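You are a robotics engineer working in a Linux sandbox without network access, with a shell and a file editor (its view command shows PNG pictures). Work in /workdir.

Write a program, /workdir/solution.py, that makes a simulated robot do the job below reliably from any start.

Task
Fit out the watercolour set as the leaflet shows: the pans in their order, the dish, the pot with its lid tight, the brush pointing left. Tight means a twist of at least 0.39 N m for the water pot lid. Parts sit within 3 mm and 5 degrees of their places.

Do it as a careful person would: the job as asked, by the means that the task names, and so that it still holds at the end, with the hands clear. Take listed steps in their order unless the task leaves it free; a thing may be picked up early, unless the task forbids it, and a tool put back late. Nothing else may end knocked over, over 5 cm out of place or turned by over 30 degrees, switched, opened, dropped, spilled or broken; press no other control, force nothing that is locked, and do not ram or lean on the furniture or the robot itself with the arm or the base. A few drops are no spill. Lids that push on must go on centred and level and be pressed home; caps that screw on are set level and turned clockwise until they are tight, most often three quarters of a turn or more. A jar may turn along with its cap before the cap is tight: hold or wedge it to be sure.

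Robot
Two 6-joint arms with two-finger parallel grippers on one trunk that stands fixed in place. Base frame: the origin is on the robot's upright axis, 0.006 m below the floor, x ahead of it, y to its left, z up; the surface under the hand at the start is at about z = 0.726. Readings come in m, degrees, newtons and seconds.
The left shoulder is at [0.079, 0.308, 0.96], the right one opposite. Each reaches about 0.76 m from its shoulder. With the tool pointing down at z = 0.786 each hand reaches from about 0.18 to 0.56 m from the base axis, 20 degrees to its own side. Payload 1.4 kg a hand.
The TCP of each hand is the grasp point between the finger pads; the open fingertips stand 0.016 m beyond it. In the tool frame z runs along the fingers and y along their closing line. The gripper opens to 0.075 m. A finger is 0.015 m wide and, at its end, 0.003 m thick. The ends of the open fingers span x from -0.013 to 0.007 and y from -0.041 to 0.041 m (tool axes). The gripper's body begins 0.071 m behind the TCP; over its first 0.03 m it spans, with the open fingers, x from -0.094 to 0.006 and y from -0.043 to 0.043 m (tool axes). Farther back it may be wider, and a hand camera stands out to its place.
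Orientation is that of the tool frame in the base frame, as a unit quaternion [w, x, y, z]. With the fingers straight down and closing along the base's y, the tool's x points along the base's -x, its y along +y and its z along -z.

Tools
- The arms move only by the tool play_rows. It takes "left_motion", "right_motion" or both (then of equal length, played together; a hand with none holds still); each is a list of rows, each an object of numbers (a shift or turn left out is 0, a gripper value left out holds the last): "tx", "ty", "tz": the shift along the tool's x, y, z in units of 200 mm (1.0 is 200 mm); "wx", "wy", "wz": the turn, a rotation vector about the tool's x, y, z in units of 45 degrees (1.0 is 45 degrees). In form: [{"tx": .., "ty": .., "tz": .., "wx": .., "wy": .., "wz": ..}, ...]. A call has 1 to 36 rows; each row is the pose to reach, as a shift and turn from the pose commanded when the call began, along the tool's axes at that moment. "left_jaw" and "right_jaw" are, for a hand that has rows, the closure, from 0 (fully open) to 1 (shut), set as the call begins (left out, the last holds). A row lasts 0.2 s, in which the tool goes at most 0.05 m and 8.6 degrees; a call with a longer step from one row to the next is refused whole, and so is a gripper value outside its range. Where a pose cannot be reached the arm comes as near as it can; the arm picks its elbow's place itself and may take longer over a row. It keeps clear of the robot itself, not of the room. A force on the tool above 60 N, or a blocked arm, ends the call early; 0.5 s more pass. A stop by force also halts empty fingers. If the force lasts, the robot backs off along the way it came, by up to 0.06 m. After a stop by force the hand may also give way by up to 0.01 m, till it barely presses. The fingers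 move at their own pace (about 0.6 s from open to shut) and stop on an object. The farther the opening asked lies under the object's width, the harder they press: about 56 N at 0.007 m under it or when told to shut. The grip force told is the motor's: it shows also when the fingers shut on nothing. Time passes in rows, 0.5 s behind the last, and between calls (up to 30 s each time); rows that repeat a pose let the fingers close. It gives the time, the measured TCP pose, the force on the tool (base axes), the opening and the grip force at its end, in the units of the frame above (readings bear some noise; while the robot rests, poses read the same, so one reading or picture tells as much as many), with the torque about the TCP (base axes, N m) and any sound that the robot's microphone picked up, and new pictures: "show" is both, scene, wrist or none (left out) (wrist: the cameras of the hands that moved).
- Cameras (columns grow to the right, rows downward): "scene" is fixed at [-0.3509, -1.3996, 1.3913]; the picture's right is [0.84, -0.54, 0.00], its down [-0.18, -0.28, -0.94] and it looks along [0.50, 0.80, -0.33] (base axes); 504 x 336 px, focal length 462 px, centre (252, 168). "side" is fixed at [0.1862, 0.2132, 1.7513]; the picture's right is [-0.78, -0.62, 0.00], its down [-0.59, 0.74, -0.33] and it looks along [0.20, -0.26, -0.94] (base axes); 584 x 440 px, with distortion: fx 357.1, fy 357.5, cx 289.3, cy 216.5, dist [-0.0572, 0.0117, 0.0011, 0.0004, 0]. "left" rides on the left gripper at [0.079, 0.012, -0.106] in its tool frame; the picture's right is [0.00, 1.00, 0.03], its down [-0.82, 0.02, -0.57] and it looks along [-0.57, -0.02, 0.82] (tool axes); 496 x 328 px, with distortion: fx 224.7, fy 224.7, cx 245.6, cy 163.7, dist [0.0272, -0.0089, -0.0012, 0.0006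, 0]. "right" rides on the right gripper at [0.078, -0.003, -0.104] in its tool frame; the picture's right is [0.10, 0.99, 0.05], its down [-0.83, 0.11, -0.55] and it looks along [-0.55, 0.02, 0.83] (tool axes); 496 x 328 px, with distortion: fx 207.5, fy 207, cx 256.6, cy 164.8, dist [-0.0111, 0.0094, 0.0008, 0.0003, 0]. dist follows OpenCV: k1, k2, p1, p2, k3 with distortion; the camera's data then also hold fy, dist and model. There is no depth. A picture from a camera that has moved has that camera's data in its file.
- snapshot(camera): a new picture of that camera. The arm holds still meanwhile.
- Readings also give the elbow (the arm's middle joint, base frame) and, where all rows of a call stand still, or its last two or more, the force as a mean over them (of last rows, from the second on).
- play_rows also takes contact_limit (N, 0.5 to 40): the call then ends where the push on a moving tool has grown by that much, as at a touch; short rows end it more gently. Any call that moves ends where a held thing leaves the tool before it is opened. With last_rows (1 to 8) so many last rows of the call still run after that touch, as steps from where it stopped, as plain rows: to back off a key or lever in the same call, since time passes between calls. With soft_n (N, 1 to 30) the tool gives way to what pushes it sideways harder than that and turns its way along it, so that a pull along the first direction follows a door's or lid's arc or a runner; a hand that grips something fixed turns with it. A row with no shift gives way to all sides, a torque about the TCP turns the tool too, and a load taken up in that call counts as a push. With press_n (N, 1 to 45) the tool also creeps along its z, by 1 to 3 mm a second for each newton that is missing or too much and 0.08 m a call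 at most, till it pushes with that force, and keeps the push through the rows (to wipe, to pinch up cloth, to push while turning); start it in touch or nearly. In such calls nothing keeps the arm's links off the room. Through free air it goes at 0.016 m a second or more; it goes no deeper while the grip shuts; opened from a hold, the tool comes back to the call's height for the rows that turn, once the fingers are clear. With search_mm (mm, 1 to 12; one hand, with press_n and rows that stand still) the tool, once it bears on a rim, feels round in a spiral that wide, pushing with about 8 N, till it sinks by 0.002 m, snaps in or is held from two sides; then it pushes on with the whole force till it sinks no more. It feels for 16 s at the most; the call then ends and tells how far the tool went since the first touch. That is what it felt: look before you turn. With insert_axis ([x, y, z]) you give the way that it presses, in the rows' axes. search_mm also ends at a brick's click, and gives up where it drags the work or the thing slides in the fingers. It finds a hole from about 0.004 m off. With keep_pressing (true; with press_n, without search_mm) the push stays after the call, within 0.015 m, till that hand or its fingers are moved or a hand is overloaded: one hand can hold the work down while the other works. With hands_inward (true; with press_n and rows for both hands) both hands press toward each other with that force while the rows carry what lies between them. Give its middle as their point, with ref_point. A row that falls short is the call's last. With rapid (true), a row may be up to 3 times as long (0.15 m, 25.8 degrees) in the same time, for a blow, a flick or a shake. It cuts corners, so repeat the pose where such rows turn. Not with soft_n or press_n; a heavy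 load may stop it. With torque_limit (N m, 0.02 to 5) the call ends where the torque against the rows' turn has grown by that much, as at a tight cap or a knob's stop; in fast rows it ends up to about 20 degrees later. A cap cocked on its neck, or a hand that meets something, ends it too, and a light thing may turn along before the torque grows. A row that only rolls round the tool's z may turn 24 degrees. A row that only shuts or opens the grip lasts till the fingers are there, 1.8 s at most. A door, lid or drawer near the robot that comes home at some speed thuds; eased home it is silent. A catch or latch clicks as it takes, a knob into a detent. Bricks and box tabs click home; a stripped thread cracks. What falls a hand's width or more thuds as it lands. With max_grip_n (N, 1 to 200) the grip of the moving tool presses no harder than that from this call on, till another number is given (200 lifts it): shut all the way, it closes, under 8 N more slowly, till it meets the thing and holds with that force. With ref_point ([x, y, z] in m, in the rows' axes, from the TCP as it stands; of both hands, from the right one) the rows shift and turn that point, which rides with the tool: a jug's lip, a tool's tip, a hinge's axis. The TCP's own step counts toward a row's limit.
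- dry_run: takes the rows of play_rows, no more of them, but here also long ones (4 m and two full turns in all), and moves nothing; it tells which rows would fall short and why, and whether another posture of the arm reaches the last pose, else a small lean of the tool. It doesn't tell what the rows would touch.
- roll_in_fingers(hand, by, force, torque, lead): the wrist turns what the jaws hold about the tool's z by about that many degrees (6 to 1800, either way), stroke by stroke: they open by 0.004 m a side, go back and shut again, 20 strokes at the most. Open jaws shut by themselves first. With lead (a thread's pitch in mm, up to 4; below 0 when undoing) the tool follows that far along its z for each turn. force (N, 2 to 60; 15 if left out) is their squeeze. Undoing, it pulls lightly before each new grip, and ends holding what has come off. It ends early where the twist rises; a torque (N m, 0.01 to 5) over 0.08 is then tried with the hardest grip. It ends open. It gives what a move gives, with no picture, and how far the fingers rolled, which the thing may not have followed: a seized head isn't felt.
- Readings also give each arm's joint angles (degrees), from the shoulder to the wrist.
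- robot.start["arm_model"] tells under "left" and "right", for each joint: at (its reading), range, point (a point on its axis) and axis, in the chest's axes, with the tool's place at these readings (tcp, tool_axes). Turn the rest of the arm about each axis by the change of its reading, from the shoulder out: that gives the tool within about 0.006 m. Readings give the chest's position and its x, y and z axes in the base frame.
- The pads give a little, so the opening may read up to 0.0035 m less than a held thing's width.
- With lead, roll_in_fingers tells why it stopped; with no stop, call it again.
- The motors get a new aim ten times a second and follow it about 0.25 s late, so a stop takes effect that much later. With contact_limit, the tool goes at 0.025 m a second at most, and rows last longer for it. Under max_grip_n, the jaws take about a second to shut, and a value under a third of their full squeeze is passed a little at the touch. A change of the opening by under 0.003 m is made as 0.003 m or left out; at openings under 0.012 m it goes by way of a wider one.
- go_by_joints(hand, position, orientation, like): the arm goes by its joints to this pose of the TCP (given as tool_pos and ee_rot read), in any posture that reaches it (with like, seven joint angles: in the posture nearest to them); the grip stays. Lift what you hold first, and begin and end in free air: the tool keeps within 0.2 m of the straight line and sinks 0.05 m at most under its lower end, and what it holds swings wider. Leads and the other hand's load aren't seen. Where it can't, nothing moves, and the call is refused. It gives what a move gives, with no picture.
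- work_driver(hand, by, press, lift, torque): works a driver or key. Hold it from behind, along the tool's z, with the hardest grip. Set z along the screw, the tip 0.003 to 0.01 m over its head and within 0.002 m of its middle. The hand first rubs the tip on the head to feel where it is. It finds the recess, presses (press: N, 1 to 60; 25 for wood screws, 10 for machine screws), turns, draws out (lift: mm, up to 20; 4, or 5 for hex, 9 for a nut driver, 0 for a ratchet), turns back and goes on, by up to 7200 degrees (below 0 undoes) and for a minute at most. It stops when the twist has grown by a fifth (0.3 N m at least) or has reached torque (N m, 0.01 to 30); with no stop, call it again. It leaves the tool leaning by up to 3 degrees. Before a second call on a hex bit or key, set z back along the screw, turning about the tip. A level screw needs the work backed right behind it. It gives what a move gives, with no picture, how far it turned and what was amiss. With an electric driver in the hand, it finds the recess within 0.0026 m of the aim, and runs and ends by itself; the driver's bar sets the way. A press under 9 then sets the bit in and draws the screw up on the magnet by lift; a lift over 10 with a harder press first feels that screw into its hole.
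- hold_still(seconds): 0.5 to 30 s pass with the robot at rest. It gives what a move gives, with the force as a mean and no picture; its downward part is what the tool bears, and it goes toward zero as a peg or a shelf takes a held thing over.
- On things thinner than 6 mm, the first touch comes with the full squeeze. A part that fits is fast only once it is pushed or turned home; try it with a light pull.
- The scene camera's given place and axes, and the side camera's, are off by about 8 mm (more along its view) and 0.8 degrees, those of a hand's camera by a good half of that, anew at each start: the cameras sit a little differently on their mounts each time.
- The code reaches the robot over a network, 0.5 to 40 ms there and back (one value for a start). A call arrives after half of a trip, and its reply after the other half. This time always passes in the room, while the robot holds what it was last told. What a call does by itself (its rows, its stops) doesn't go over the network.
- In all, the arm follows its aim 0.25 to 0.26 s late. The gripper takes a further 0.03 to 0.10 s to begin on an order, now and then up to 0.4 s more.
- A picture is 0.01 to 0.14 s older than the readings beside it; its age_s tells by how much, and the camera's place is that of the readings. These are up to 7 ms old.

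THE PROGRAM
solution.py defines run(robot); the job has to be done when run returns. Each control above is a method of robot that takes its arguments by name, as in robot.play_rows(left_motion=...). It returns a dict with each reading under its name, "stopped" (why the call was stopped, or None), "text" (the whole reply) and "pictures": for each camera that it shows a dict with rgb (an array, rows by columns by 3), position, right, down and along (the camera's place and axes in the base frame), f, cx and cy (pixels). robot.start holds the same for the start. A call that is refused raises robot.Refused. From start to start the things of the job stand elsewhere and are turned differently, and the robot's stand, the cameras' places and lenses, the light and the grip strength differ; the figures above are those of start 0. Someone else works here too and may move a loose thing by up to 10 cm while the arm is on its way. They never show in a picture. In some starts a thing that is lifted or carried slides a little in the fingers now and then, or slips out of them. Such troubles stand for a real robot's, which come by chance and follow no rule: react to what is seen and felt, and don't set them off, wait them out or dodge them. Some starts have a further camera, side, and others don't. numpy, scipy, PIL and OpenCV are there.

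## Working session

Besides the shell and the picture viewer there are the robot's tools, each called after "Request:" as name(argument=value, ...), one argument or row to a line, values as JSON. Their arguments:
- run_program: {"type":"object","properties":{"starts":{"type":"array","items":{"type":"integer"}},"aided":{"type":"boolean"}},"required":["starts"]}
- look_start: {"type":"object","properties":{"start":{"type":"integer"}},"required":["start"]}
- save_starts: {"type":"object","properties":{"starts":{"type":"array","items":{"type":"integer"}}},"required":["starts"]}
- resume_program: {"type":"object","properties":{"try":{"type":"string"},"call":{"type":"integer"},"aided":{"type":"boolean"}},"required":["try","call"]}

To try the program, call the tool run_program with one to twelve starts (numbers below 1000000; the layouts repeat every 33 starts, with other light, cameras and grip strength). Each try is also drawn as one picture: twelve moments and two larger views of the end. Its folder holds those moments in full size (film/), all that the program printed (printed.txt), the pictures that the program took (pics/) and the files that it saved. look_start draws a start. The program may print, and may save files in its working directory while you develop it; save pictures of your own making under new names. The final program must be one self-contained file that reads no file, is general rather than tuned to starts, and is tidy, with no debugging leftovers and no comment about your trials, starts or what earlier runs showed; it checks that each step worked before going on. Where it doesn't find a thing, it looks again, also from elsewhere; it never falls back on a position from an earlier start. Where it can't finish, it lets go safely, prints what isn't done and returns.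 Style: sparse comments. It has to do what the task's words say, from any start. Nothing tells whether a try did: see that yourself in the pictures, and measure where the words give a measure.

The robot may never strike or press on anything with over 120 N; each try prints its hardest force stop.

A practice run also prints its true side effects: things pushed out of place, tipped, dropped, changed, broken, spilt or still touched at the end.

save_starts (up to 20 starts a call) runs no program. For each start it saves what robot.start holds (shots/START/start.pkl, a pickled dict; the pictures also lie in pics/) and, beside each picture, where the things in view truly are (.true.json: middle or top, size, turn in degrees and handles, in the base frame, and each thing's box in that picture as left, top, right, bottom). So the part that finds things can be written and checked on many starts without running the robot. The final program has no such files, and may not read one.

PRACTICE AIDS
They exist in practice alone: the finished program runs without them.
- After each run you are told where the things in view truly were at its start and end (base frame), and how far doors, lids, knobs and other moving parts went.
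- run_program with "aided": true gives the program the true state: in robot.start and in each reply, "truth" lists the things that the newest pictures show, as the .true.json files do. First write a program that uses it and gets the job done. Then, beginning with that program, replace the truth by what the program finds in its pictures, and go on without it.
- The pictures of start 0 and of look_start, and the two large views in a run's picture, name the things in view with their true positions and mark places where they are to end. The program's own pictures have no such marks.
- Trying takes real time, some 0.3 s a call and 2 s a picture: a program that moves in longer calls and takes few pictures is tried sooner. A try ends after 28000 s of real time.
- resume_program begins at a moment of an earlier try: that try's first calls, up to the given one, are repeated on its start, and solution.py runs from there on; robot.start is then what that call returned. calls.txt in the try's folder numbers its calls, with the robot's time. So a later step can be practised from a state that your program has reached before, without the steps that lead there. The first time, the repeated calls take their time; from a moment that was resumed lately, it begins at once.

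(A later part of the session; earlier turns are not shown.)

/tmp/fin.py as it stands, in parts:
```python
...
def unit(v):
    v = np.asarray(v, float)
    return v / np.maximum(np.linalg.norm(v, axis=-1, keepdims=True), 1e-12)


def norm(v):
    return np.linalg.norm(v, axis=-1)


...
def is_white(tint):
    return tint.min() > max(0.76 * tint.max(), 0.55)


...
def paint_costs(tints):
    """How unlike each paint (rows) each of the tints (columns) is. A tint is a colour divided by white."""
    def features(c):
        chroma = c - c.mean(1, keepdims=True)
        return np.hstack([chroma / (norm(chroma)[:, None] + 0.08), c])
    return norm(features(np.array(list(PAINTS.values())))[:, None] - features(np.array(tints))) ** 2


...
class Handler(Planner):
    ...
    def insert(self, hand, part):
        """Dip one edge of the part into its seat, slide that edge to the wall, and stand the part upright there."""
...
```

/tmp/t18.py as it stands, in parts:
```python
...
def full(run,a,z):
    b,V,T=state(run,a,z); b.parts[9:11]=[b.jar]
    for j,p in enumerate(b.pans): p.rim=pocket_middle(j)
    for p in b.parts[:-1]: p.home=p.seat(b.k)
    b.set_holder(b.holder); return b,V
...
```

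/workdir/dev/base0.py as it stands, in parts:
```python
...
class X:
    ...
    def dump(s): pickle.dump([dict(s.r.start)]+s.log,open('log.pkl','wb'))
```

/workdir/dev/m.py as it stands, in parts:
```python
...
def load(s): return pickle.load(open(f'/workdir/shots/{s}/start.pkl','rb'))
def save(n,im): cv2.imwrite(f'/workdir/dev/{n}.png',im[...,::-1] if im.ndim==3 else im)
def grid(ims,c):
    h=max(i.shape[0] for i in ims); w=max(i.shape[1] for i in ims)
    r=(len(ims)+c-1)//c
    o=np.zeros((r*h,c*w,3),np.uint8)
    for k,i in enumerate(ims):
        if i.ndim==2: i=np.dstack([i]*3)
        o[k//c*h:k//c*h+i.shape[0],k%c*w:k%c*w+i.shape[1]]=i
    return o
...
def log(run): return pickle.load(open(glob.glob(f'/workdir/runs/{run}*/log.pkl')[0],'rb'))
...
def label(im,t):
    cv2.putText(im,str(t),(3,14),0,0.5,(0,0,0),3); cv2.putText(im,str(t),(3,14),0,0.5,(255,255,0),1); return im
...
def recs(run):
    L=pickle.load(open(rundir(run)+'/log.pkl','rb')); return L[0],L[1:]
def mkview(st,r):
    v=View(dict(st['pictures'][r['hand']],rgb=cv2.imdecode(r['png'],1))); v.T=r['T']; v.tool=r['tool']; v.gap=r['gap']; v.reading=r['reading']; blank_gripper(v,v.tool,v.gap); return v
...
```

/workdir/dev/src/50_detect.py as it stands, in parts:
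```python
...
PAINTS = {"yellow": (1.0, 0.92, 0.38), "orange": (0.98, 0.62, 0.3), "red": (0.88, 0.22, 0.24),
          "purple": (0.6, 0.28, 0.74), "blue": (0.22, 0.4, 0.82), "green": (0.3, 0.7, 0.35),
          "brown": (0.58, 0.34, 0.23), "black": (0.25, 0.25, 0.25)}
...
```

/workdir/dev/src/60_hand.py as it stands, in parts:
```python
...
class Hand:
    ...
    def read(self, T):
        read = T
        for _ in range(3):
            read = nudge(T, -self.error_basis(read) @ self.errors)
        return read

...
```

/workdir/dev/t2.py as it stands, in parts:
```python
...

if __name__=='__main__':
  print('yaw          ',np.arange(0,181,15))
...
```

```bash
cd /workdir/dev; cat > /tmp/t43.py <<'EOF'
import sys,os; sys.path.insert(0,'/workdir/dev')
from m import *
D={os.path.basename(f)[5:-4].replace('_start','_'):pickle.load(open(f,'rb')) for f in sorted(glob.glob('/tmp/sv/col_*.pkl'))}
def old(p,w): return p.std(0).mean()<0.05*w
def new(p,w):
    dark,light=np.array_split(p[np.argsort(p.sum(1))],4)[::3]
    d,l=dark.mean(0),light.mean(0)
    steps=np.abs(np.diff(p,axis=0)).mean(1)
    return np.median(steps)/w, (l.sum()+20)/(d.sum()+20), unit(d-d.mean())@unit(l-l.mean())
n=0;ims=[];acc=0
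for run,(close,far,txt) in D.items():
    o=[]
    for i,h,name,p,rim,w,W,el,gap,ok in close:
        n+=1
        if ok and not old(p,w) and gap>0.05 and run!='33_75': o.append('%d%s %.3f %.3f %.1f %.2f'%(i,name[:3],p.std(0).mean()/w,*new(p,w)))
    if o: print(run,*o[:5],sep=' | ')
    for i,s,sup,least,p,rim,w,uv,T,im in far:
        if np.percentile(rim.min(1),65)>0.5*w:
            if old(p,w): acc+=1
            elif p.std(0).mean()<0.14*w: ims.append((sup*least,label(cv2.resize(im,None,fx=1.4,fy=1.4),'%d %d %d'%(s,sup*least*100,new(p,w)[1]*10))))
print(n,acc,len(ims)); ims.sort(key=lambda x:-x[0]); save('a',grid([x[1] for x in ims[::max(1,len(ims)//90)][:96]],16))
print([np.round(new(c[3],c[5]),2) for c in D['33_75'][0] if not old(c[3],c[5])][::6])
EOF
python3 /tmp/t43.py 2>&1 | cut -c1-250
```

```text
31_68 | 43yel 0.069 0.014 1.2 1.00 | 44yel 0.074 0.014 1.2 1.00 | 45yel 0.087 0.022 1.3 1.00 | 46yel 0.093 0.021 1.3 1.00 | 114blu 0.077 0.025 1.3 1.00
31_74 | 42yel 0.053 0.014 1.2 1.00 | 57ora 0.070 0.015 1.3 1.00 | 58ora 0.064 0.015 1.3 1.00 | 59ora 0.063 0.012 1.2 1.00 | 101blu 0.060 0.013 1.2 0.98
31_76 | 51ora 0.109 0.012 1.5 1.00 | 52ora 0.078 0.011 1.4 1.00
31_80 | 110blu 0.082 0.014 1.4 0.98 | 111blu 0.126 0.023 1.7 0.93 | 127bro 0.055 0.017 1.2 0.94 | 171bla 0.070 0.018 1.4 1.00
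31_83 | 133blu 0.065 0.016 1.3 0.99 | 135blu 0.056 0.023 1.3 0.97 | 249bla 0.060 0.015 1.4 1.00 | 253bro 0.058 0.015 1.3 0.86 | 254bro 0.102 0.029 1.5 -0.68
32_109 | 120bla 0.057 0.023 1.3 0.99
32_114 | 90gre 0.065 0.017 1.2 0.95 | 91gre 0.064 0.021 1.2 0.97 | 97bro 0.053 0.012 1.2 1.00 | 98bro 0.074 0.013 1.3 -0.75 | 99bro 0.056 0.015 1.2 0.99
32_116 | 145gre 0.065 0.011 1.4 1.00
32_84 | 65red 0.057 0.006 1.3 1.00 | 128bla 0.105 0.026 1.8 0.99 | 129bla 0.152 0.037 2.0 0.97
32_85 | 116bla 0.084 0.021 1.7 0.99 | 117bla 0.132 0.028 1.9 1.00
33_66 | 145bla 0.063 0.015 1.5 0.66 | 146bla 0.085 0.019 1.6 0.75 | 147bla 0.092 0.022 1.7 0.72
33_67 | 72red 0.054 0.014 1.3 1.00 | 87blu 0.099 0.018 1.3 0.99 | 88blu 0.082 0.013 1.2 -0.99 | 96gre 0.050 0.013 1.2 0.85 | 97gre 0.067 0.016 1.2 0.86
33_69 | 57ora 0.054 0.012 1.2 0.99 | 58ora 0.062 0.014 1.2 0.99 | 59ora 0.063 0.017 1.2 0.99 | 111gre 0.054 0.012 1.2 1.00 | 112gre 0.061 0.011 1.3 1.00
33_72 | 46yel 0.060 0.014 1.2 1.00 | 47yel 0.101 0.024 1.4 0.99 | 60ora 0.055 0.014 1.3 0.99 | 61ora 0.094 0.021 1.5 0.94
33_78 | 51yel 0.091 0.021 1.3 0.90 | 52yel 0.105 0.028 1.3 -0.97 | 103gre 0.051 0.011 1.3 0.99 | 111bro 0.053 0.010 1.2 0.97 | 120bla 0.052 0.012 1.3 -0.84
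2283 2557 417
[array([0.01, 1.19, 1.  ]), array([0.01, 1.29, 1.  ]), array([0.01, 1.57, 1.  ]), array([0.01, 1.42, 1.  ]), array([0.01, 1.33, 1.  ]), array([0.02, 1.55, 0.98]), array([0.02, 1.35, 0.99]), array([0.01, 1.34, 1.  ]), array([0.01, 1.3 , 1.  ]), array(
```

View /workdir/dev/a.png

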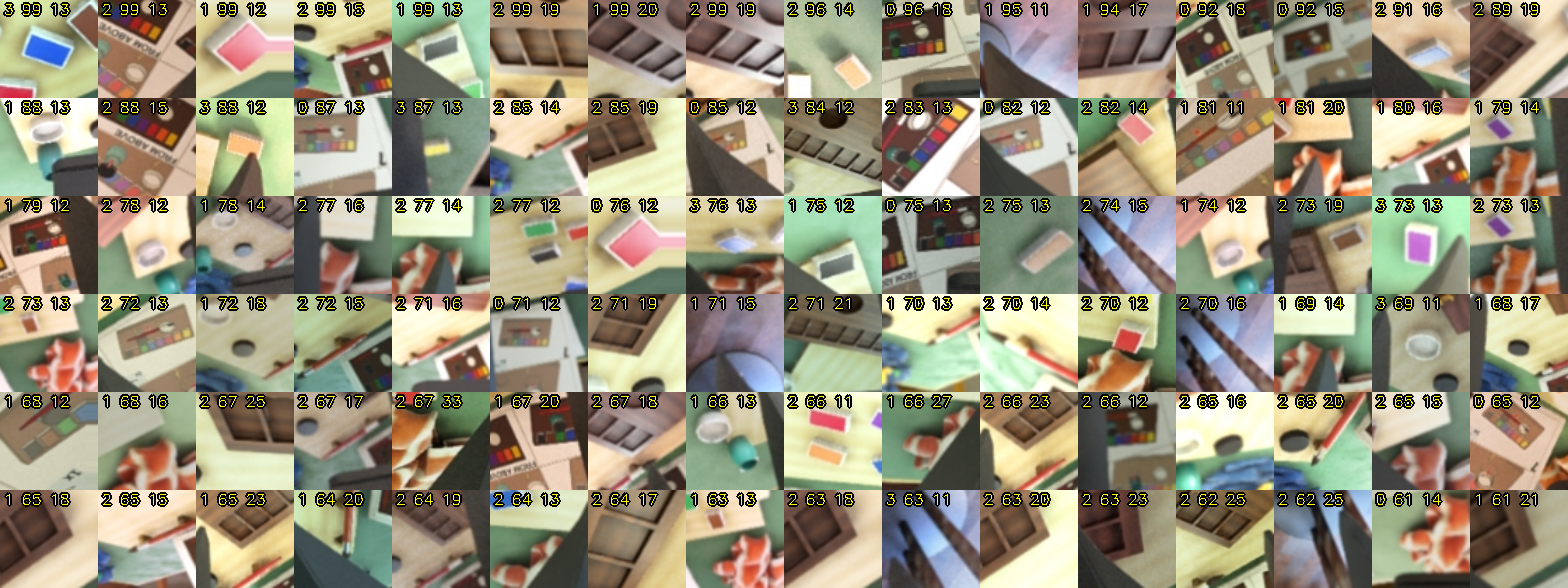

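```bash
cd /workdir/dev; cat > /tmp/t44.py <<'EOF'
import sys,os; sys.path.insert(0,'/workdir/dev')
from m import *
D={os.path.basename(f)[5:-4].replace('_start','_'):pickle.load(open(f,'rb')) for f in sorted(glob.glob('/tmp/sv/col_*.pkl'))}
def old(p,w): return p.std(0).mean()<0.05*w
def new(p,rim,w):
    return np.median(np.abs(np.diff(p,axis=0)).mean(1))<0.025*w and np.percentile(rim.min(1),25)>max(0.4*w,np.median(p.min(1))+0.06*w) and p.std(0).mean()<0.14*w
ims=[];a=b=0
for run,(close,far,txt) in D.items():
    for i,s,sup,least,p,rim,w,uv,T,im in far:
        if np.percentile(rim.min(1),65)>0.5*w:
            if old(p,w): a+=1; b+=new(p,rim,w)
            elif new(p,rim,w): ims.append((sup*least,label(cv2.resize(im,None,fx=1.2,fy=1.2),'%d %d'%(s,sup*least*100))))
print(a,b,len(ims)); ims.sort(key=lambda x:-x[0]); save('a',grid([x[1] for x in ims[::max(1,len(ims)//60)][:72]],18))
print(np.mean([new(c[3],c[4],c[5]) for c in D['33_75'][0] if not old(c[3],c[5])]))
EOF
python3 /tmp/t44.py 2>&1 | cut -c1-250
```

```text
2557 2390 106
0.9253731343283582
```

View /workdir/dev/a.png

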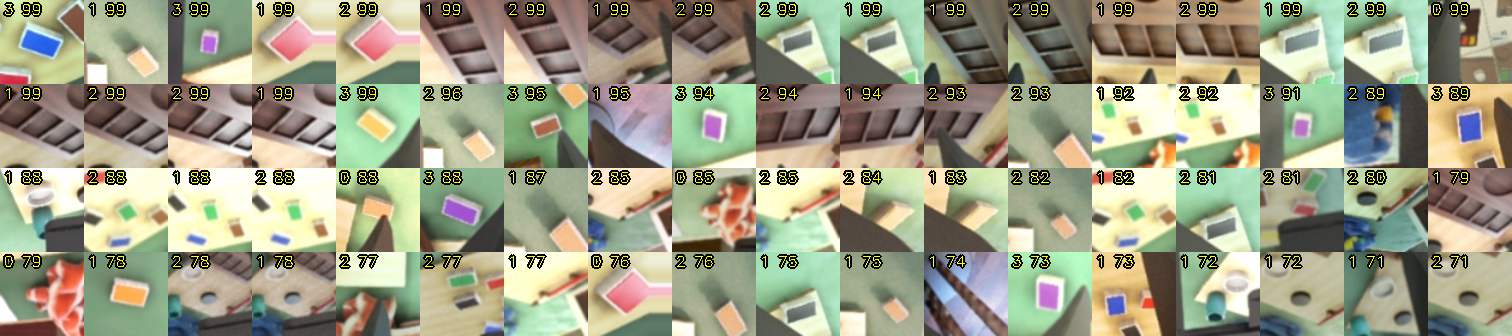

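```bash
cd /workdir/dev; python3 - <<'EOF'
s=open('/tmp/t44.py').read()
s=s.replace("and p.std(0).mean()<0.14*w","and np.percentile(rim.min(1),65)>0.65*w and np.median(np.ptp(p,axis=1))>0.17*w")
open('/tmp/t44.py','w').write(s)
EOF
python3 /tmp/t44.py 2>&1 | cut -c1-250
cat > /tmp/t45.py <<'EOF'
import sys,os; sys.path.insert(0,'/workdir/dev')
from m import *
D={os.path.basename(f)[5:-4].replace('_start','_'):pickle.load(open(f,'rb')) for f in sorted(glob.glob('/tmp/sv/col_*.pkl'))}
N=list(PAINTS)
def margin(C):
    m=[(C[i,j]+C[j,i]-C[i,i]-C[j,j],N[i][:3]+'/'+N[j][:3]) for i in range(8) for j in range(i)]
    return '%5.2f %s %s'%(*min(m),'' if (linear_sum_assignment(C)[1]==np.arange(8)).all() else 'WRONG')
for run,(close,far,txt) in D.items():
    homes={int(i) for i in re.findall(r'#(\d+) HOME \w+ pan',txt)}
    A=[];B=[];S=[]
    for n in N:
        ts=[(i,np.median(p,0)/W) for i,h,name,p,rim,w,W,el,gap,ok in close if name==n and ok]
        A.append(min([np.full(8,.15)]+[paint_costs([t])[:,0] for i,t in ts if i in homes],key=min))
        tt=sorted((t for i,t in ts),key=min); B.append(np.median(tt[:len(tt)//2+1],0))
        S.append(np.array(re.findall(r'assign %s pan .*array\(\[(.*?)\]\)\)'%n,txt)[0].split(','),float))
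    print(run.ljust(6),'survey',margin(paint_costs(S)),'| now',margin(np.array(A).T),'| deep',margin(paint_costs(B)),'max own %.2f %.2f'%(np.diag(paint_costs(S)).max(),np.diag(paint_costs(B)).max()))
EOF
python3 /tmp/t45.py
```

```text
2557 1895 36
0.9701492537313433
31_68  survey  0.33 bro/red  | now  0.39 bro/red  | deep  0.35 bro/red  max own 0.03 0.09
31_74  survey  0.43 bro/red  | now  0.38 bro/red  | deep  0.38 ora/yel  max own 0.06 0.06
31_76  survey  0.25 ora/yel  | now  0.33 bro/red  | deep  0.39 red/ora  max own 0.16 0.14
31_80  survey  0.37 bro/red  | now  0.38 bro/red  | deep  0.37 bro/ora  max own 0.10 0.05
31_81  survey  0.39 bro/red  | now  0.40 bro/red  | deep  0.29 bro/ora  max own 0.04 0.20
31_83  survey  0.38 bro/red  | now  0.39 bro/red  | deep  0.21 ora/yel  max own 0.08 0.28
32_109 survey  0.33 ora/yel  | now  0.47 bro/red  | deep  0.51 bro/red  max own 0.04 0.06
32_114 survey  0.36 ora/yel  | now  0.44 bro/red  | deep  0.31 bro/ora  max own 0.15 0.22
32_116 survey  0.36 bro/red  | now  0.39 bro/red  | deep  0.33 ora/yel  max own 0.15 0.10
32_70  survey  0.34 bro/red  | now  0.32 bro/red  | deep  0.08 ora/yel  max own 0.04 0.29
32_84  survey  0.42 bro/red  | now  0.44 bro/red  | deep  0.42 ora/yel  max own 0.11 0.03
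32_85  survey  0.35 bro/red  | now  0.39 bro/red  | deep  0.28 bro/red  max own 0.03 0.19
33_66  survey  0.39 bro/red  | now  0.45 bro/red  | deep  0.49 ora/yel  max own 0.08 0.09Traceback (most recent call last):
  File "/tmp/t45.py", line 15, in <module>
    S.append(np.array(re.findall(r'assign %s pan .*array\(\[(.*?)\]\)\)'%n,txt)[0].split(','),float))
                      ~~~~~~~~~~~~~~~~~~~~~~~~~~~~~~~~~~~~~~~~~~~~~~~~~~~~~~~~~^^^
IndexError: list index out of range
```

View /workdir/dev/a.png

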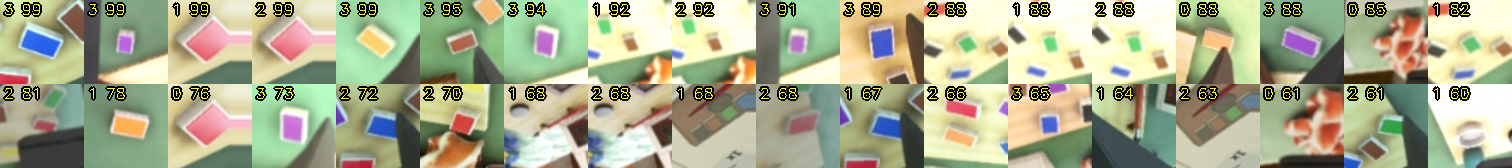

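```bash
cd /workdir/dev; grep assign ../runs/033_start67/notes.txt | head -12 | cut -c1-60 | tr '\n' ';'; echo; sed -i "s/^for run,(close,far,txt) in D.items():/for run,(close,far,txt) in list(D.items())[13:]:/; s/S.append(np.array(re.findall(\(.*\),txt)\[0\].split/S.append(np.array((re.findall(\1,txt)+[str(PAINTS[n])[1:-1]])[0].split/" /tmp/t45.py; python3 /tmp/t45.py; grep "assign.*pan" ../runs/033_start75/notes.txt | head -8 | sed 's/(np.*), array/ /' | cut -c1-70
```

```text
#39 assign yellow pan 0.253 (np.float64(7.343417588836934), ;#39 assign orange pan 0.142 (np.float64(15.853207009759519),;#39 assign purple pan 0.168 (np.float64(28.033508140308484),;#39 assign blue pan 0.369 (np.float64(7.408566320740288), ar;#39 assign green pan 0.283 (np.float64(8.05550914922121), ar;#39 assign brown pan 0.133 (np.float64(21.835111733811054), ;#39 assign dish 0.102 (np.float64(4.867108306487673), array(;#39 assign pot 0.127 (np.float64(3.7179221617697085), array(;#39 assign lid 0.0838 (np.float64(6.157569254286344), array(;#39 assign brush 0.0497 (np.float64(11.071989376237454), arr;#48 assign yellow pan 0.225 (np.float64(12.717535686742773),;#48 assign orange pan 0.0792 (np.float64(30.434001618716213);
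33_67  survey -0.00 red/ora WRONG | now -1.14 bla/ora WRONG | deep  0.19 red/ora  max own 0.30 0.22
33_69  survey  0.42 bro/red  | now  0.38 bro/red  | deep  0.35 bro/ora  max own 0.11 0.06
33_72  survey  0.50 bro/red  | now  0.40 bro/red  | deep  0.48 bro/red  max own 0.14 0.14
33_75  survey  0.29 ora/yel  | now -0.02 red/ora WRONG | deep  0.33 bro/red  max own 0.25 0.18
33_78  survey  0.38 ora/yel  | now  0.42 bro/ora  | deep  0.27 bro/ora  max own 0.18 0.04
33_82  survey  0.42 bro/red  | now  0.40 bro/red  | deep  0.23 ora/yel  max own 0.08 0.13
#39 assign yellow pan 0.107  ([1.13, 1.01, 0.4 ]))
#39 assign orange pan 0.227  ([1.13, 0.86, 0.58]))
#39 assign red pan 0.132  ([1.11, 0.22, 0.1 ]))
#39 assign purple pan 0.122  ([0.69, 0.25, 0.66]))
#39 assign blue pan 0.0726  ([0.3 , 0.39, 0.91]))
#39 assign green pan 0.091  ([0.28, 0.73, 0.32]))
#39 assign brown pan 0.146  ([0.88, 0.44, 0.16]))
#39 assign black pan 0.299  ([0.31, 0.24, 0.2 ]))
```

```bash
cd /workdir/dev; grep -E "assign.*pan|colours|REVIEW|TROUBLE|fallen" ../runs/033_start67/notes.txt | sed 's/np.float64//; s/array//g; s/\(\.[0-9][0-9]\)[0-9]*/\1/g; s/[()]//g' | cut -c1-100 | head -40
```

```text
#39 assign yellow pan 0.25 7.34, [414.15, 255.09, 729.39], [1.08, 0.98, 0.75]
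#39 assign orange pan 0.14 15.85, [500.93, 11.64, 738. ], [0.98, 0.56, 0.47]
#39 assign purple pan 0.16 28.03, [313.73, 75.51, 729.39], [0.8 , 0.53, 0.83]
#39 assign blue pan 0.36 7.40, [576.95, 16.67, 738. ], [0.63, 0.72, 0.96]
#39 assign green pan 0.28 8.05, [482.22, 186.38, 737.85], [0.61, 0.9 , 0.61]
#39 assign brown pan 0.13 21.83, [404.42, 153.23, 729.39], [0.77, 0.54, 0.35]
#48 assign yellow pan 0.22 12.71, [414.16, 255.42, 729.39], [1.08, 0.98, 0.75]
#48 assign orange pan 0.07 30.43, [404.52, 152.64, 729.39], [0.76, 0.54, 0.35]
#48 assign red pan 0.22 20.68, [500.26, 12.25, 738. ], [0.97, 0.56, 0.47]
#48 assign purple pan 0.12 32.60, [313.65, 75.43, 729.39], [0.78, 0.47, 0.83]
#48 assign blue pan 0.34 11.36, [575.8 , 17.57, 738. ], [0.63, 0.72, 0.95]
#48 assign green pan 0.28 9.61, [482.2 , 186.43, 737.87], [0.61, 0.93, 0.62]
#48 assign brown pan 0.35 20.18, [503.02, 93.38, 738. ], [0.64, 0.61, 0.54]
#48 fallen black pan 3.4 6.8, [563.97, 87.68, 731.35], 73.06
#113 plan fallen black pan 2.87 2.21 0.66 0.57 right pitch 50 width 41.5 False
#114 fallen black pan 0.43 0.30 35 [ 7.41 13.85 0.22 -0. 0. -0.86] loose 0 1.21e-06
#114 fallen black pan 0.75 0.5 60 [ 0.88 -6.71 -0.09 0. -0. 0.06] loose 0 1.48e-06
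#115 fallen black pan 0.68 0.34 55 [ 4.04 10.23 -0.08 -0. -0. 0.99] loose 0 0
#115 fallen black pan 0.9 0.88 72 [ 2.64 4.89 -2.23 -0. -0. -1.09] loose 0.03 0.00
#116 fallen black pan 0.7 0.29 56 [ 1.24 11.38 0.43 -0. -0. 3.67] loose 0 1.71e-06
#116 fallen black pan 0.93 0.92 75 [-0.4 3.95 -1.18 0. -0. 0.25] loose 0.00 0.00
#117 fallen black pan 0.65 0.24 52 [ 1.55 8.84 1.42 0. -0. 5.5 ] loose 0 0
#117 fallen black pan 0.95 0.90 76 [ 0.58 1.35 -0.5 0. -0. 1.01] loose 0 1.48e-06
#118 fallen black pan 0.67 0.33 54 [ 0.88 -1.96 0.6 0. 0. -3.89] loose 0 1.48e-06
#118 fallen black pan 0.88 0.84 71 [ 1.19 -1.21 0.46 0. -0. -3.81] loose 0 1.21e-06
#119 fallen black pan 0.64 0.27 45 [-4.48 0.88 0.2 -0. -0. -0.94] loose 0 1.48e-06
#119 fallen black pan 0.90 0.88 70 [-1.52 1.65 -0.09 0. -0. -0.39] loose 0 8.54e-07
#120 fallen black pan 0.78 0.75 56 [ 0.66 2.43 -0.06 0.01 0. -0.55] loose 0 1.71e-06
#121 fallen black pan 0.94 0.91 67 [ 0.16 -0.08 -0.28 0. -0.01 -0.67] loose 0.00 0.00
#121 plan fallen black pan 0.99 0.42 0.56 0.56 left pitch 40 width 41.5 False
#122 fallen black pan 1 0.99 80 [-2.27 1. -0.2 -0. -0. -0.16] loose 0.00 0.00
#123 fallen black pan 0.97 0.96 78 [-0.7 -1.39 -0.68 -0.01 0. -0.72] loose 0.02 0.00
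#124 fallen black pan 0.93 0.91 75 [ 0.16 0.14 -0.89 -0.01 0. 0.12] loose 0.03 0.00
#125 fallen black pan 0.97 0.96 78 [ 0.49 0.13 -0.55 -0.01 0. 0.15] loose 0.01 0.00
#126 fallen black pan 0.73 0.69 49 [ 0.13 -0.69 -0.45 -0.01 0. 1.55] loose 0.01 0.00
#126 fallen black pan 0.77 0.74 52 [ 0.14 -0.76 -0.45 -0.01 0. 1.5 ] loose 0.01 0.00
#128 TROUBLE the black pan isn't where it was
#133 fallen black pan 6.6 6.8, [504.85, -80.73, 731.35], 90.74
#133 plan fallen black pan 0.62 0.09 0.53 0.53 right pitch 36 width 41.5 False
#134 fallen black pan 1 0.99 80 [-0.23 -0.6 0.12 0. -0. -0.88] loose 0.00 0.00
```

```bash
cd /workdir/dev; grep -E "assign.*pan|colours|REVIEW|TROUBLE| plan " ../runs/033_start67/notes.txt | sed 's/np.float64//; s/array//g; s/\(\.[0-9][0-9]\)[0-9]*/\1/g; s/[()]//g' | cut -c1-100 | tail -n +14 | head -50; cat > /tmp/t46.py <<'EOF'
import sys; sys.path.insert(0,'/workdir/dev')
from m import *
st,L=recs('033_start67')
pickle.dump((st,L[:52]+L[113:120]),open('/tmp/sv/67.pkl','wb'))
save('a',grid([label(cv2.resize(mkview(st,L[i]).rgb,None,fx=.66,fy=.66),'%d%s'%(i,L[i]['hand'][0])) for i in (1,2,32,33,34,35,40,41,42,114,116,119)],4))
EOF
python3 /tmp/t46.py
```

```text
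#48 plan yellow pan 0.03 0.00 0.03 0.03 left pitch 10 width 41.5 False
#58 plan orange pan 2.34 0.79 1.76 0.03 left pitch 20 width 26.5 [359.35 182.22 729.39]
#59 plan orange pan 0.06 0.03 0.03 0.03 left pitch 10 width 41.5 False
#69 plan red pan 0.31 0.10 0.21 0.03 right pitch 20 width 41.5 False
#77 plan purple pan 0.03 0.00 0.03 0.03 right pitch 10 width 41.5 False
#85 plan blue pan 2.07 0.62 1.45 0.03 right pitch 35 width 41.5 False
#94 plan green pan 0.71 0.10 0.61 0.03 left pitch 20 width 41.5 False
#103 plan brown pan 1.5 0.35 1.14 0.03 left pitch 28 width 41.5 False
#113 plan fallen black pan 2.87 2.21 0.66 0.57 right pitch 50 width 41.5 False
#121 plan fallen black pan 0.99 0.42 0.56 0.56 left pitch 40 width 41.5 False
#127 plan black pan 0.03 0.00 0.03 0.03 right pitch 10 width 41.5 False
#128 TROUBLE the black pan isn't where it was
#133 plan fallen black pan 0.62 0.09 0.53 0.53 right pitch 36 width 41.5 False
#138 plan fallen black pan 0.96 0.47 0.48 0.48 right pitch 40 width 41.5 False
#145 plan black pan 0.07 0.03 0.03 0.03 right pitch 0 width 41.5 False
#157 plan dish 0.00 0.00 0.00 0.00 right pitch 10 width 51 False
#165 plan pot 0.00 0.00 0.00 0.00 right pitch 10 width 41.5 False
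#173 plan lid 0.00 0.00 0.00 0.00 right pitch 10 width 42.3 False
#201 plan brush 0.20 0.10 0.10 0.00 right pitch 10 width 10.9 False
#209 REVIEW
#229 colours [0.18 0.25 0.07 0.07 0.05 0.01 0.36 1.84]
#229 plan orange pan 0.09 0.06 0.03 0.03 left pitch 10 width 41.5 False
#238 plan yellow pan 0.10 0.06 0.03 0.03 right pitch 0 width 41.5 False
#247 plan brown pan 0.17 0.09 0.08 0.03 right pitch 0 width 41.5 False
#252 plan orange pan 0.03 0.00 0.03 0.03 right pitch 10 width 41.5 False
#260 plan black pan 0.07 0.03 0.03 0.03 right pitch 0 width 41.5 False
#269 plan brown pan 0.03 0.00 0.03 0.03 right pitch 10 width 41.5 False
#281 REVIEW
#294 colours [0. 0.01 0.07 0.07 0.05 0.01 0.01 0.09]
```

View /workdir/dev/a.png

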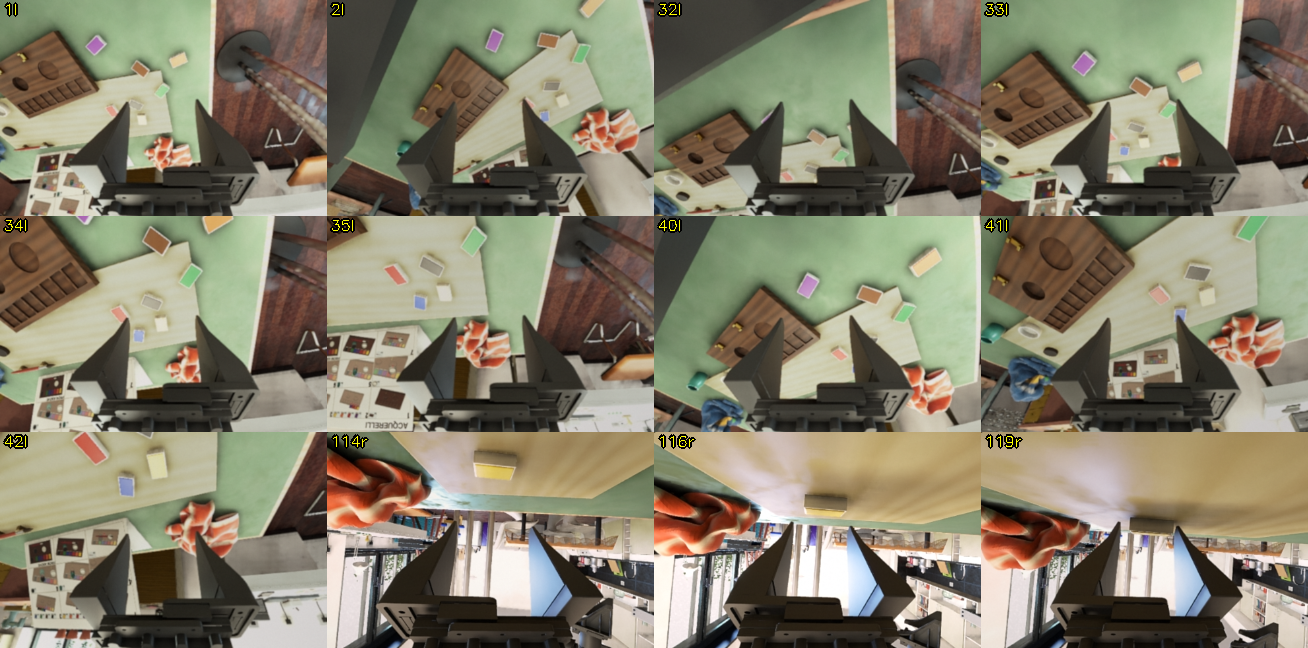

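```bash
cd /workdir/dev; cat > /tmp/t47.py <<'EOF'
import sys,os; sys.path.insert(0,'/workdir/dev')
from m import *
np.set_printoptions(precision=2,suppress=True,linewidth=220)
D={os.path.basename(f)[5:-4].replace('_start','_'):pickle.load(open(f,'rb')) for f in sorted(glob.glob('/tmp/sv/col_*.pkl'))}
N=list(PAINTS); X=[]
for run,(close,far,txt) in D.items():
    for i,h,name,p,rim,w,W,el,gap,ok in close:
        if run=='33_67':
            if 113<=i<145 or 229<i<=281: continue
            if i<=229: name=dict(yellow='orange',orange='brown',brown='black',black='yellow').get(name,name)
        if ok and el>0.5 and p.std(0).mean()<0.06*w: X.append((N.index(name),np.median(p,0)/W,run,i,gap,h))
pickle.dump(X,open('/tmp/sv/tints.pkl','wb')); print(len(X))
for n in range(8):
    T=np.array([x[1] for x in X if x[0]==n]); T=T[np.argsort(T.min(1))]; m=len(T)
    print(N[n].ljust(6),*[np.median(T[int(a*m):int(b*m)],0) for a,b in ((0,.1),(.1,.35),(.35,.65),(.65,.85),(.85,.95),(.95,1))])
EOF
python3 /tmp/t47.py
```

```text
1274
yellow [0.85 0.71 0.14] [0.89 0.84 0.23] [0.99 0.94 0.37] [0.98 0.94 0.48] [1.02 1.   0.61] [1.09 1.09 0.92]
orange [0.89 0.42 0.14] [0.93 0.5  0.23] [0.99 0.66 0.34] [1.04 0.78 0.51] [1.06 0.93 0.74] [1.   0.94 0.92]
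red    [0.71 0.2  0.12] [0.8  0.21 0.19] [0.91 0.26 0.24] [0.89 0.3  0.32] [0.82 0.39 0.39] [1.11 0.49 0.46]
purple [0.35 0.18 0.42] [0.45 0.24 0.57] [0.55 0.31 0.7 ] [0.61 0.36 0.79] [0.69 0.48 0.8 ] [0.74 0.63 0.84]
blue   [0.17 0.26 0.59] [0.22 0.32 0.7 ] [0.27 0.37 0.81] [0.34 0.47 0.85] [0.42 0.56 0.81] [0.53 0.63 0.97]
green  [0.18 0.43 0.22] [0.23 0.5  0.27] [0.29 0.68 0.38] [0.36 0.78 0.44] [0.46 0.74 0.52] [0.58 0.8  0.67]
brown  [0.49 0.23 0.14] [0.43 0.26 0.19] [0.55 0.35 0.24] [0.62 0.43 0.31] [0.69 0.59 0.54] [0.79 0.81 0.87]
black  [0.14 0.15 0.14] [0.19 0.18 0.17] [0.23 0.23 0.22] [0.28 0.28 0.27] [0.4  0.38 0.38] [0.52 0.56 0.58]
```

```bash
cd /workdir/dev; cat > /tmp/t48.py <<'EOF'
import sys,os; sys.path.insert(0,'/workdir/dev')
from m import *
np.set_printoptions(precision=2,suppress=True,linewidth=220)
X=pickle.load(open('/tmp/sv/tints.pkl','rb')); N=list(PAINTS)
X=[x for x in X if x[0]==7 or np.ptp(x[1])>0.12]
y=np.array([x[0] for x in X]); T=np.array([x[1] for x in X])
S=[]
for f in sorted(glob.glob('/workdir/runs/0[23]*/notes.txt')):
    txt=open(f).read(); txt=txt[:txt.find(' plan ')]
    try: s=[np.array(re.findall(r'assign %s pan .*array\(\[(.*?)\]\)\)'%n,txt)[-1].split(',')[:3],float) for n in N]
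    except Exception: continue
    if '033_start67' in f: s=[[1.02,1.0,.84],[1.08,.98,.75],[.97,.56,.47],[.78,.47,.83],[.63,.72,.95],[.61,.93,.62],[.76,.54,.35],[.64,.61,.54]]
    S.append((f[14:27],np.array(s)))
def make(p,gains,glares,a,b,wc=1,eps=.08,top=1.2):
    def features(c):
        chroma = c - c.mean(-1, keepdims=True)
        return np.concatenate([wc*chroma / (norm(chroma)[..., None] + eps), c],-1)
    lin=-np.log(1-(np.array(list(PAINTS.values()))/top)**p)
    V=[(features(top*(1-np.exp(-(lin*s+g)))**(1/p)),a*np.log(s)**2+b*g) for s in gains for g in glares]
    return lambda t: np.min([norm(F[:,None]-features(np.array(t)))**2+pen for F,pen in V],0)
def margin(C): return min((C[i,j]+C[j,i]-C[i,i]-C[j,j],N[i][:3]+'/'+N[j][:3]) for i in range(8) for j in range(i))
rng=np.random.default_rng(0); runs=sorted({x[2] for x in X}); sets=[]
for r in runs:
    idx=[[i for i,x in enumerate(X) if x[2]==r and x[0]==n] for n in range(8)]
    if all(idx): sets+=[[rng.choice(a) for a in idx] for _ in range(200)]
def ev(name,f):
    C=f(T); own=C[y,np.arange(len(y))]
    bad=np.mean([(linear_sum_assignment(C[:,s])[1]!=np.arange(8)).any() for s in sets])
    ms=sorted((margin(f(s)),n) for n,s in S)
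    print(name,'err %.3f'%np.mean(C.argmin(0)!=y),'own',np.percentile(own,[50,95,99]),'perm %.3f'%bad,'survey',['%.2f %s %s'%(m[0][0],m[0][1],m[1][:3]+m[1][9:]) for m in ms[:3]], 'single %d/%d'%(sum((f(s).argmin(0)!=np.arange(8)).sum() for n,s in S),8*len(S)))
if __name__=='__main__':
    ev('old',paint_costs)
    for p in (1.5,2.2):
      for a,b in ((.03,.05),(.06,.1)):
        for wc in (1,1.5):
            ev((p,a,b,wc),make(p,(.4,.65,1,1.5,2.3),(0,.04,.1,.2,.35,.6,.9),a,b,wc))
EOF
python3 /tmp/t48.py | cut -c1-230
```

```text
old err 0.071 own [0.04 0.26 0.61] perm 0.050 survey ['0.16 ora/yel 0281/no', '0.17 bro/ora 0225/no', '0.17 ora/yel 0239/no'] single 29/616
(1.5, 0.03, 0.05, 1) err 0.044 own [0.02 0.1  0.21] perm 0.025 survey ['0.05 bro/ora 0225/no', '0.05 bro/ora 02615/n', '0.05 bro/ora 0285/no'] single 15/616
(1.5, 0.03, 0.05, 1.5) err 0.050 own [0.03 0.19 0.44] perm 0.029 survey ['0.03 bro/ora 02615/n', '0.06 bro/ora 0225/no', '0.06 bro/ora 0285/no'] single 17/616
(1.5, 0.06, 0.1, 1) err 0.042 own [0.03 0.11 0.24] perm 0.026 survey ['0.07 bro/ora 0225/no', '0.07 bro/ora 02615/n', '0.07 bro/ora 0285/no'] single 14/616
(1.5, 0.06, 0.1, 1.5) err 0.050 own [0.04 0.21 0.45] perm 0.029 survey ['0.06 bro/ora 02615/n', '0.08 bro/ora 0225/no', '0.08 bro/ora 0285/no'] single 14/616
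(2.2, 0.03, 0.05, 1) err 0.049 own [0.02 0.1  0.2 ] perm 0.012 survey ['0.06 bro/ora 02615/n', '0.06 bro/ora 0225/no', '0.07 bro/ora 0285/no'] single 16/616
(2.2, 0.03, 0.05, 1.5) err 0.053 own [0.03 0.19 0.43] perm 0.018 survey ['0.04 bro/ora 02615/n', '0.08 bro/ora 0225/no', '0.08 bro/ora 0285/no'] single 15/616
(2.2, 0.06, 0.1, 1) err 0.051 own [0.03 0.11 0.22] perm 0.013 survey ['0.07 bro/ora 0225/no', '0.08 bro/ora 0285/no', '0.09 bro/ora 02615/n'] single 17/616
(2.2, 0.06, 0.1, 1.5) err 0.052 own [0.04 0.2  0.44] perm 0.018 survey ['0.08 bro/ora 02615/n', '0.08 bro/ora 0225/no', '0.09 bro/ora 0285/no'] single 17/616
```

```bash
cd /workdir/dev; cat > /tmp/t49.py <<'EOF'
import sys; sys.path.insert(0,'/tmp')
from t48 import *
for a,b in ((.1,.05),(.1,.15),(.2,.1),(.2,.3),(.4,.2)):
    for eps in (.08,.14):
        ev((a,b,eps),make(2,(.5,1,2),(0,.04,.1,.2,.35,.6,.9),a,b,1,eps))
f=make(2,(.5,1,2),(0,.04,.1,.2,.35,.6,.9),.1,.15)
for t in ([1,1,1],[1,.97,.9],[.9,.87,.75],[.7,.68,.62],[.55,.53,.5],[1.02,1,.84],[.5,.7,.5],[.35,.22,.17]): print(t,f([t])[:,0],paint_costs([t]).min().round(2))
EOF
python3 /tmp/t49.py | cut -c1-200
```

```text
(0.1, 0.05, 0.08) err 0.053 own [0.03 0.12 0.23] perm 0.013 survey ['0.10 bro/ora 02615/n', '0.10 bro/ora 0225/no', '0.11 bro/ora 0285/no'] single 18/616
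(0.1, 0.05, 0.14) err 0.047 own [0.03 0.1  0.18] perm 0.009 survey ['0.10 ora/yel 0281/no', '0.10 bro/ora 0225/no', '0.11 bro/ora 0285/no'] single 15/616
(0.1, 0.15, 0.08) err 0.053 own [0.04 0.13 0.26] perm 0.013 survey ['0.09 bro/ora 02615/n', '0.10 bro/ora 0225/no', '0.11 bro/ora 0285/no'] single 18/616
(0.1, 0.15, 0.14) err 0.046 own [0.03 0.11 0.2 ] perm 0.011 survey ['0.10 ora/yel 0281/no', '0.10 bro/ora 0225/no', '0.11 bro/ora 02615/n'] single 15/616
(0.2, 0.1, 0.08) err 0.058 own [0.03 0.15 0.26] perm 0.016 survey ['0.10 bro/ora 0225/no', '0.11 bro/ora 0285/no', '0.12 ora/yel 0281/no'] single 20/616
(0.2, 0.1, 0.14) err 0.061 own [0.03 0.13 0.21] perm 0.013 survey ['0.10 bro/ora 0225/no', '0.11 bro/ora 0285/no', '0.11 ora/yel 0281/no'] single 16/616
(0.2, 0.3, 0.08) err 0.058 own [0.04 0.17 0.29] perm 0.026 survey ['0.10 bro/ora 0225/no', '0.11 bro/ora 0285/no', '0.12 ora/yel 0281/no'] single 23/616
(0.2, 0.3, 0.14) err 0.060 own [0.04 0.15 0.25] perm 0.014 survey ['0.10 bro/ora 0225/no', '0.11 ora/yel 0281/no', '0.11 bro/ora 0285/no'] single 20/616
(0.4, 0.2, 0.08) err 0.062 own [0.04 0.19 0.29] perm 0.022 survey ['0.16 bro/ora 0225/no', '0.17 ora/yel 0281/no', '0.18 bro/ora 0285/no'] single 18/616
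(0.4, 0.2, 0.14) err 0.071 own [0.03 0.17 0.28] perm 0.019 survey ['0.15 ora/yel 0281/no', '0.17 bro/ora 0225/no', '0.19 bro/ora 0285/no'] single 18/616
[1, 1, 1] [0.46 0.45 0.42 0.3  0.37 0.29 0.25 0.15] 1.12
[1, 0.97, 0.9] [0.16 0.2  0.31 0.72 1.   0.47 0.18 0.37] 0.43
[0.9, 0.87, 0.75] [0.12 0.2  0.39 0.97 1.26 0.54 0.21 0.44] 0.23
[0.7, 0.68, 0.62] [0.25 0.28 0.37 0.87 1.16 0.47 0.16 0.24] 0.4
[0.55, 0.53, 0.5] [0.46 0.39 0.41 0.78 1.1  0.54 0.15 0.13] 0.33
[1.02, 1, 0.84] [0.08 0.24 0.48 1.05 1.34 0.57 0.3  0.56] 0.27
[0.5, 0.7, 0.5] [0.9  1.41 1.62 1.61 1.36 0.03 0.98 0.51] 0.08
[0.35, 0.22, 0.17] [0.75 0.35 0.25 1.24 2.1  1.38 0.06 0.4 ] 0.09
```

```bash
cd /workdir/dev; cat > /tmp/t50.py <<'EOF'
import sys,os; sys.path.insert(0,'/workdir/dev')
from m import *
D={os.path.basename(f)[5:-4].replace('_start','_'):pickle.load(open(f,'rb')) for f in sorted(glob.glob('/tmp/sv/col_*.pkl'))}
ims=[]
for run,(close,far,txt) in D.items():
    G=[]
    for i,s,sup,least,p,rim,w,uv,T,im in far:
        if np.percentile(rim.min(1),65)>0.5*w and p.std(0).mean()<0.05*w and is_white(np.median(p,0)/w):
            g=next((g for g in G if norm(g[0][1][:2,3]-T[:2,3])<0.03),None)
            e=((sup*least)**2,T,im,np.median(p,0)/w)
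            G.append([e]) if g is None else g.append(e)
    for g in G:
        w=sum(e[0] for e in g)
        if w>0.8: ims.append(label(cv2.resize(g[-1][2],None,fx=1.4,fy=1.4),'%s %.1f'%(run[3:],w)))
print(len(ims)); save('a',grid(ims[:48],16))
EOF
python3 /tmp/t50.py
```

```text
27
```

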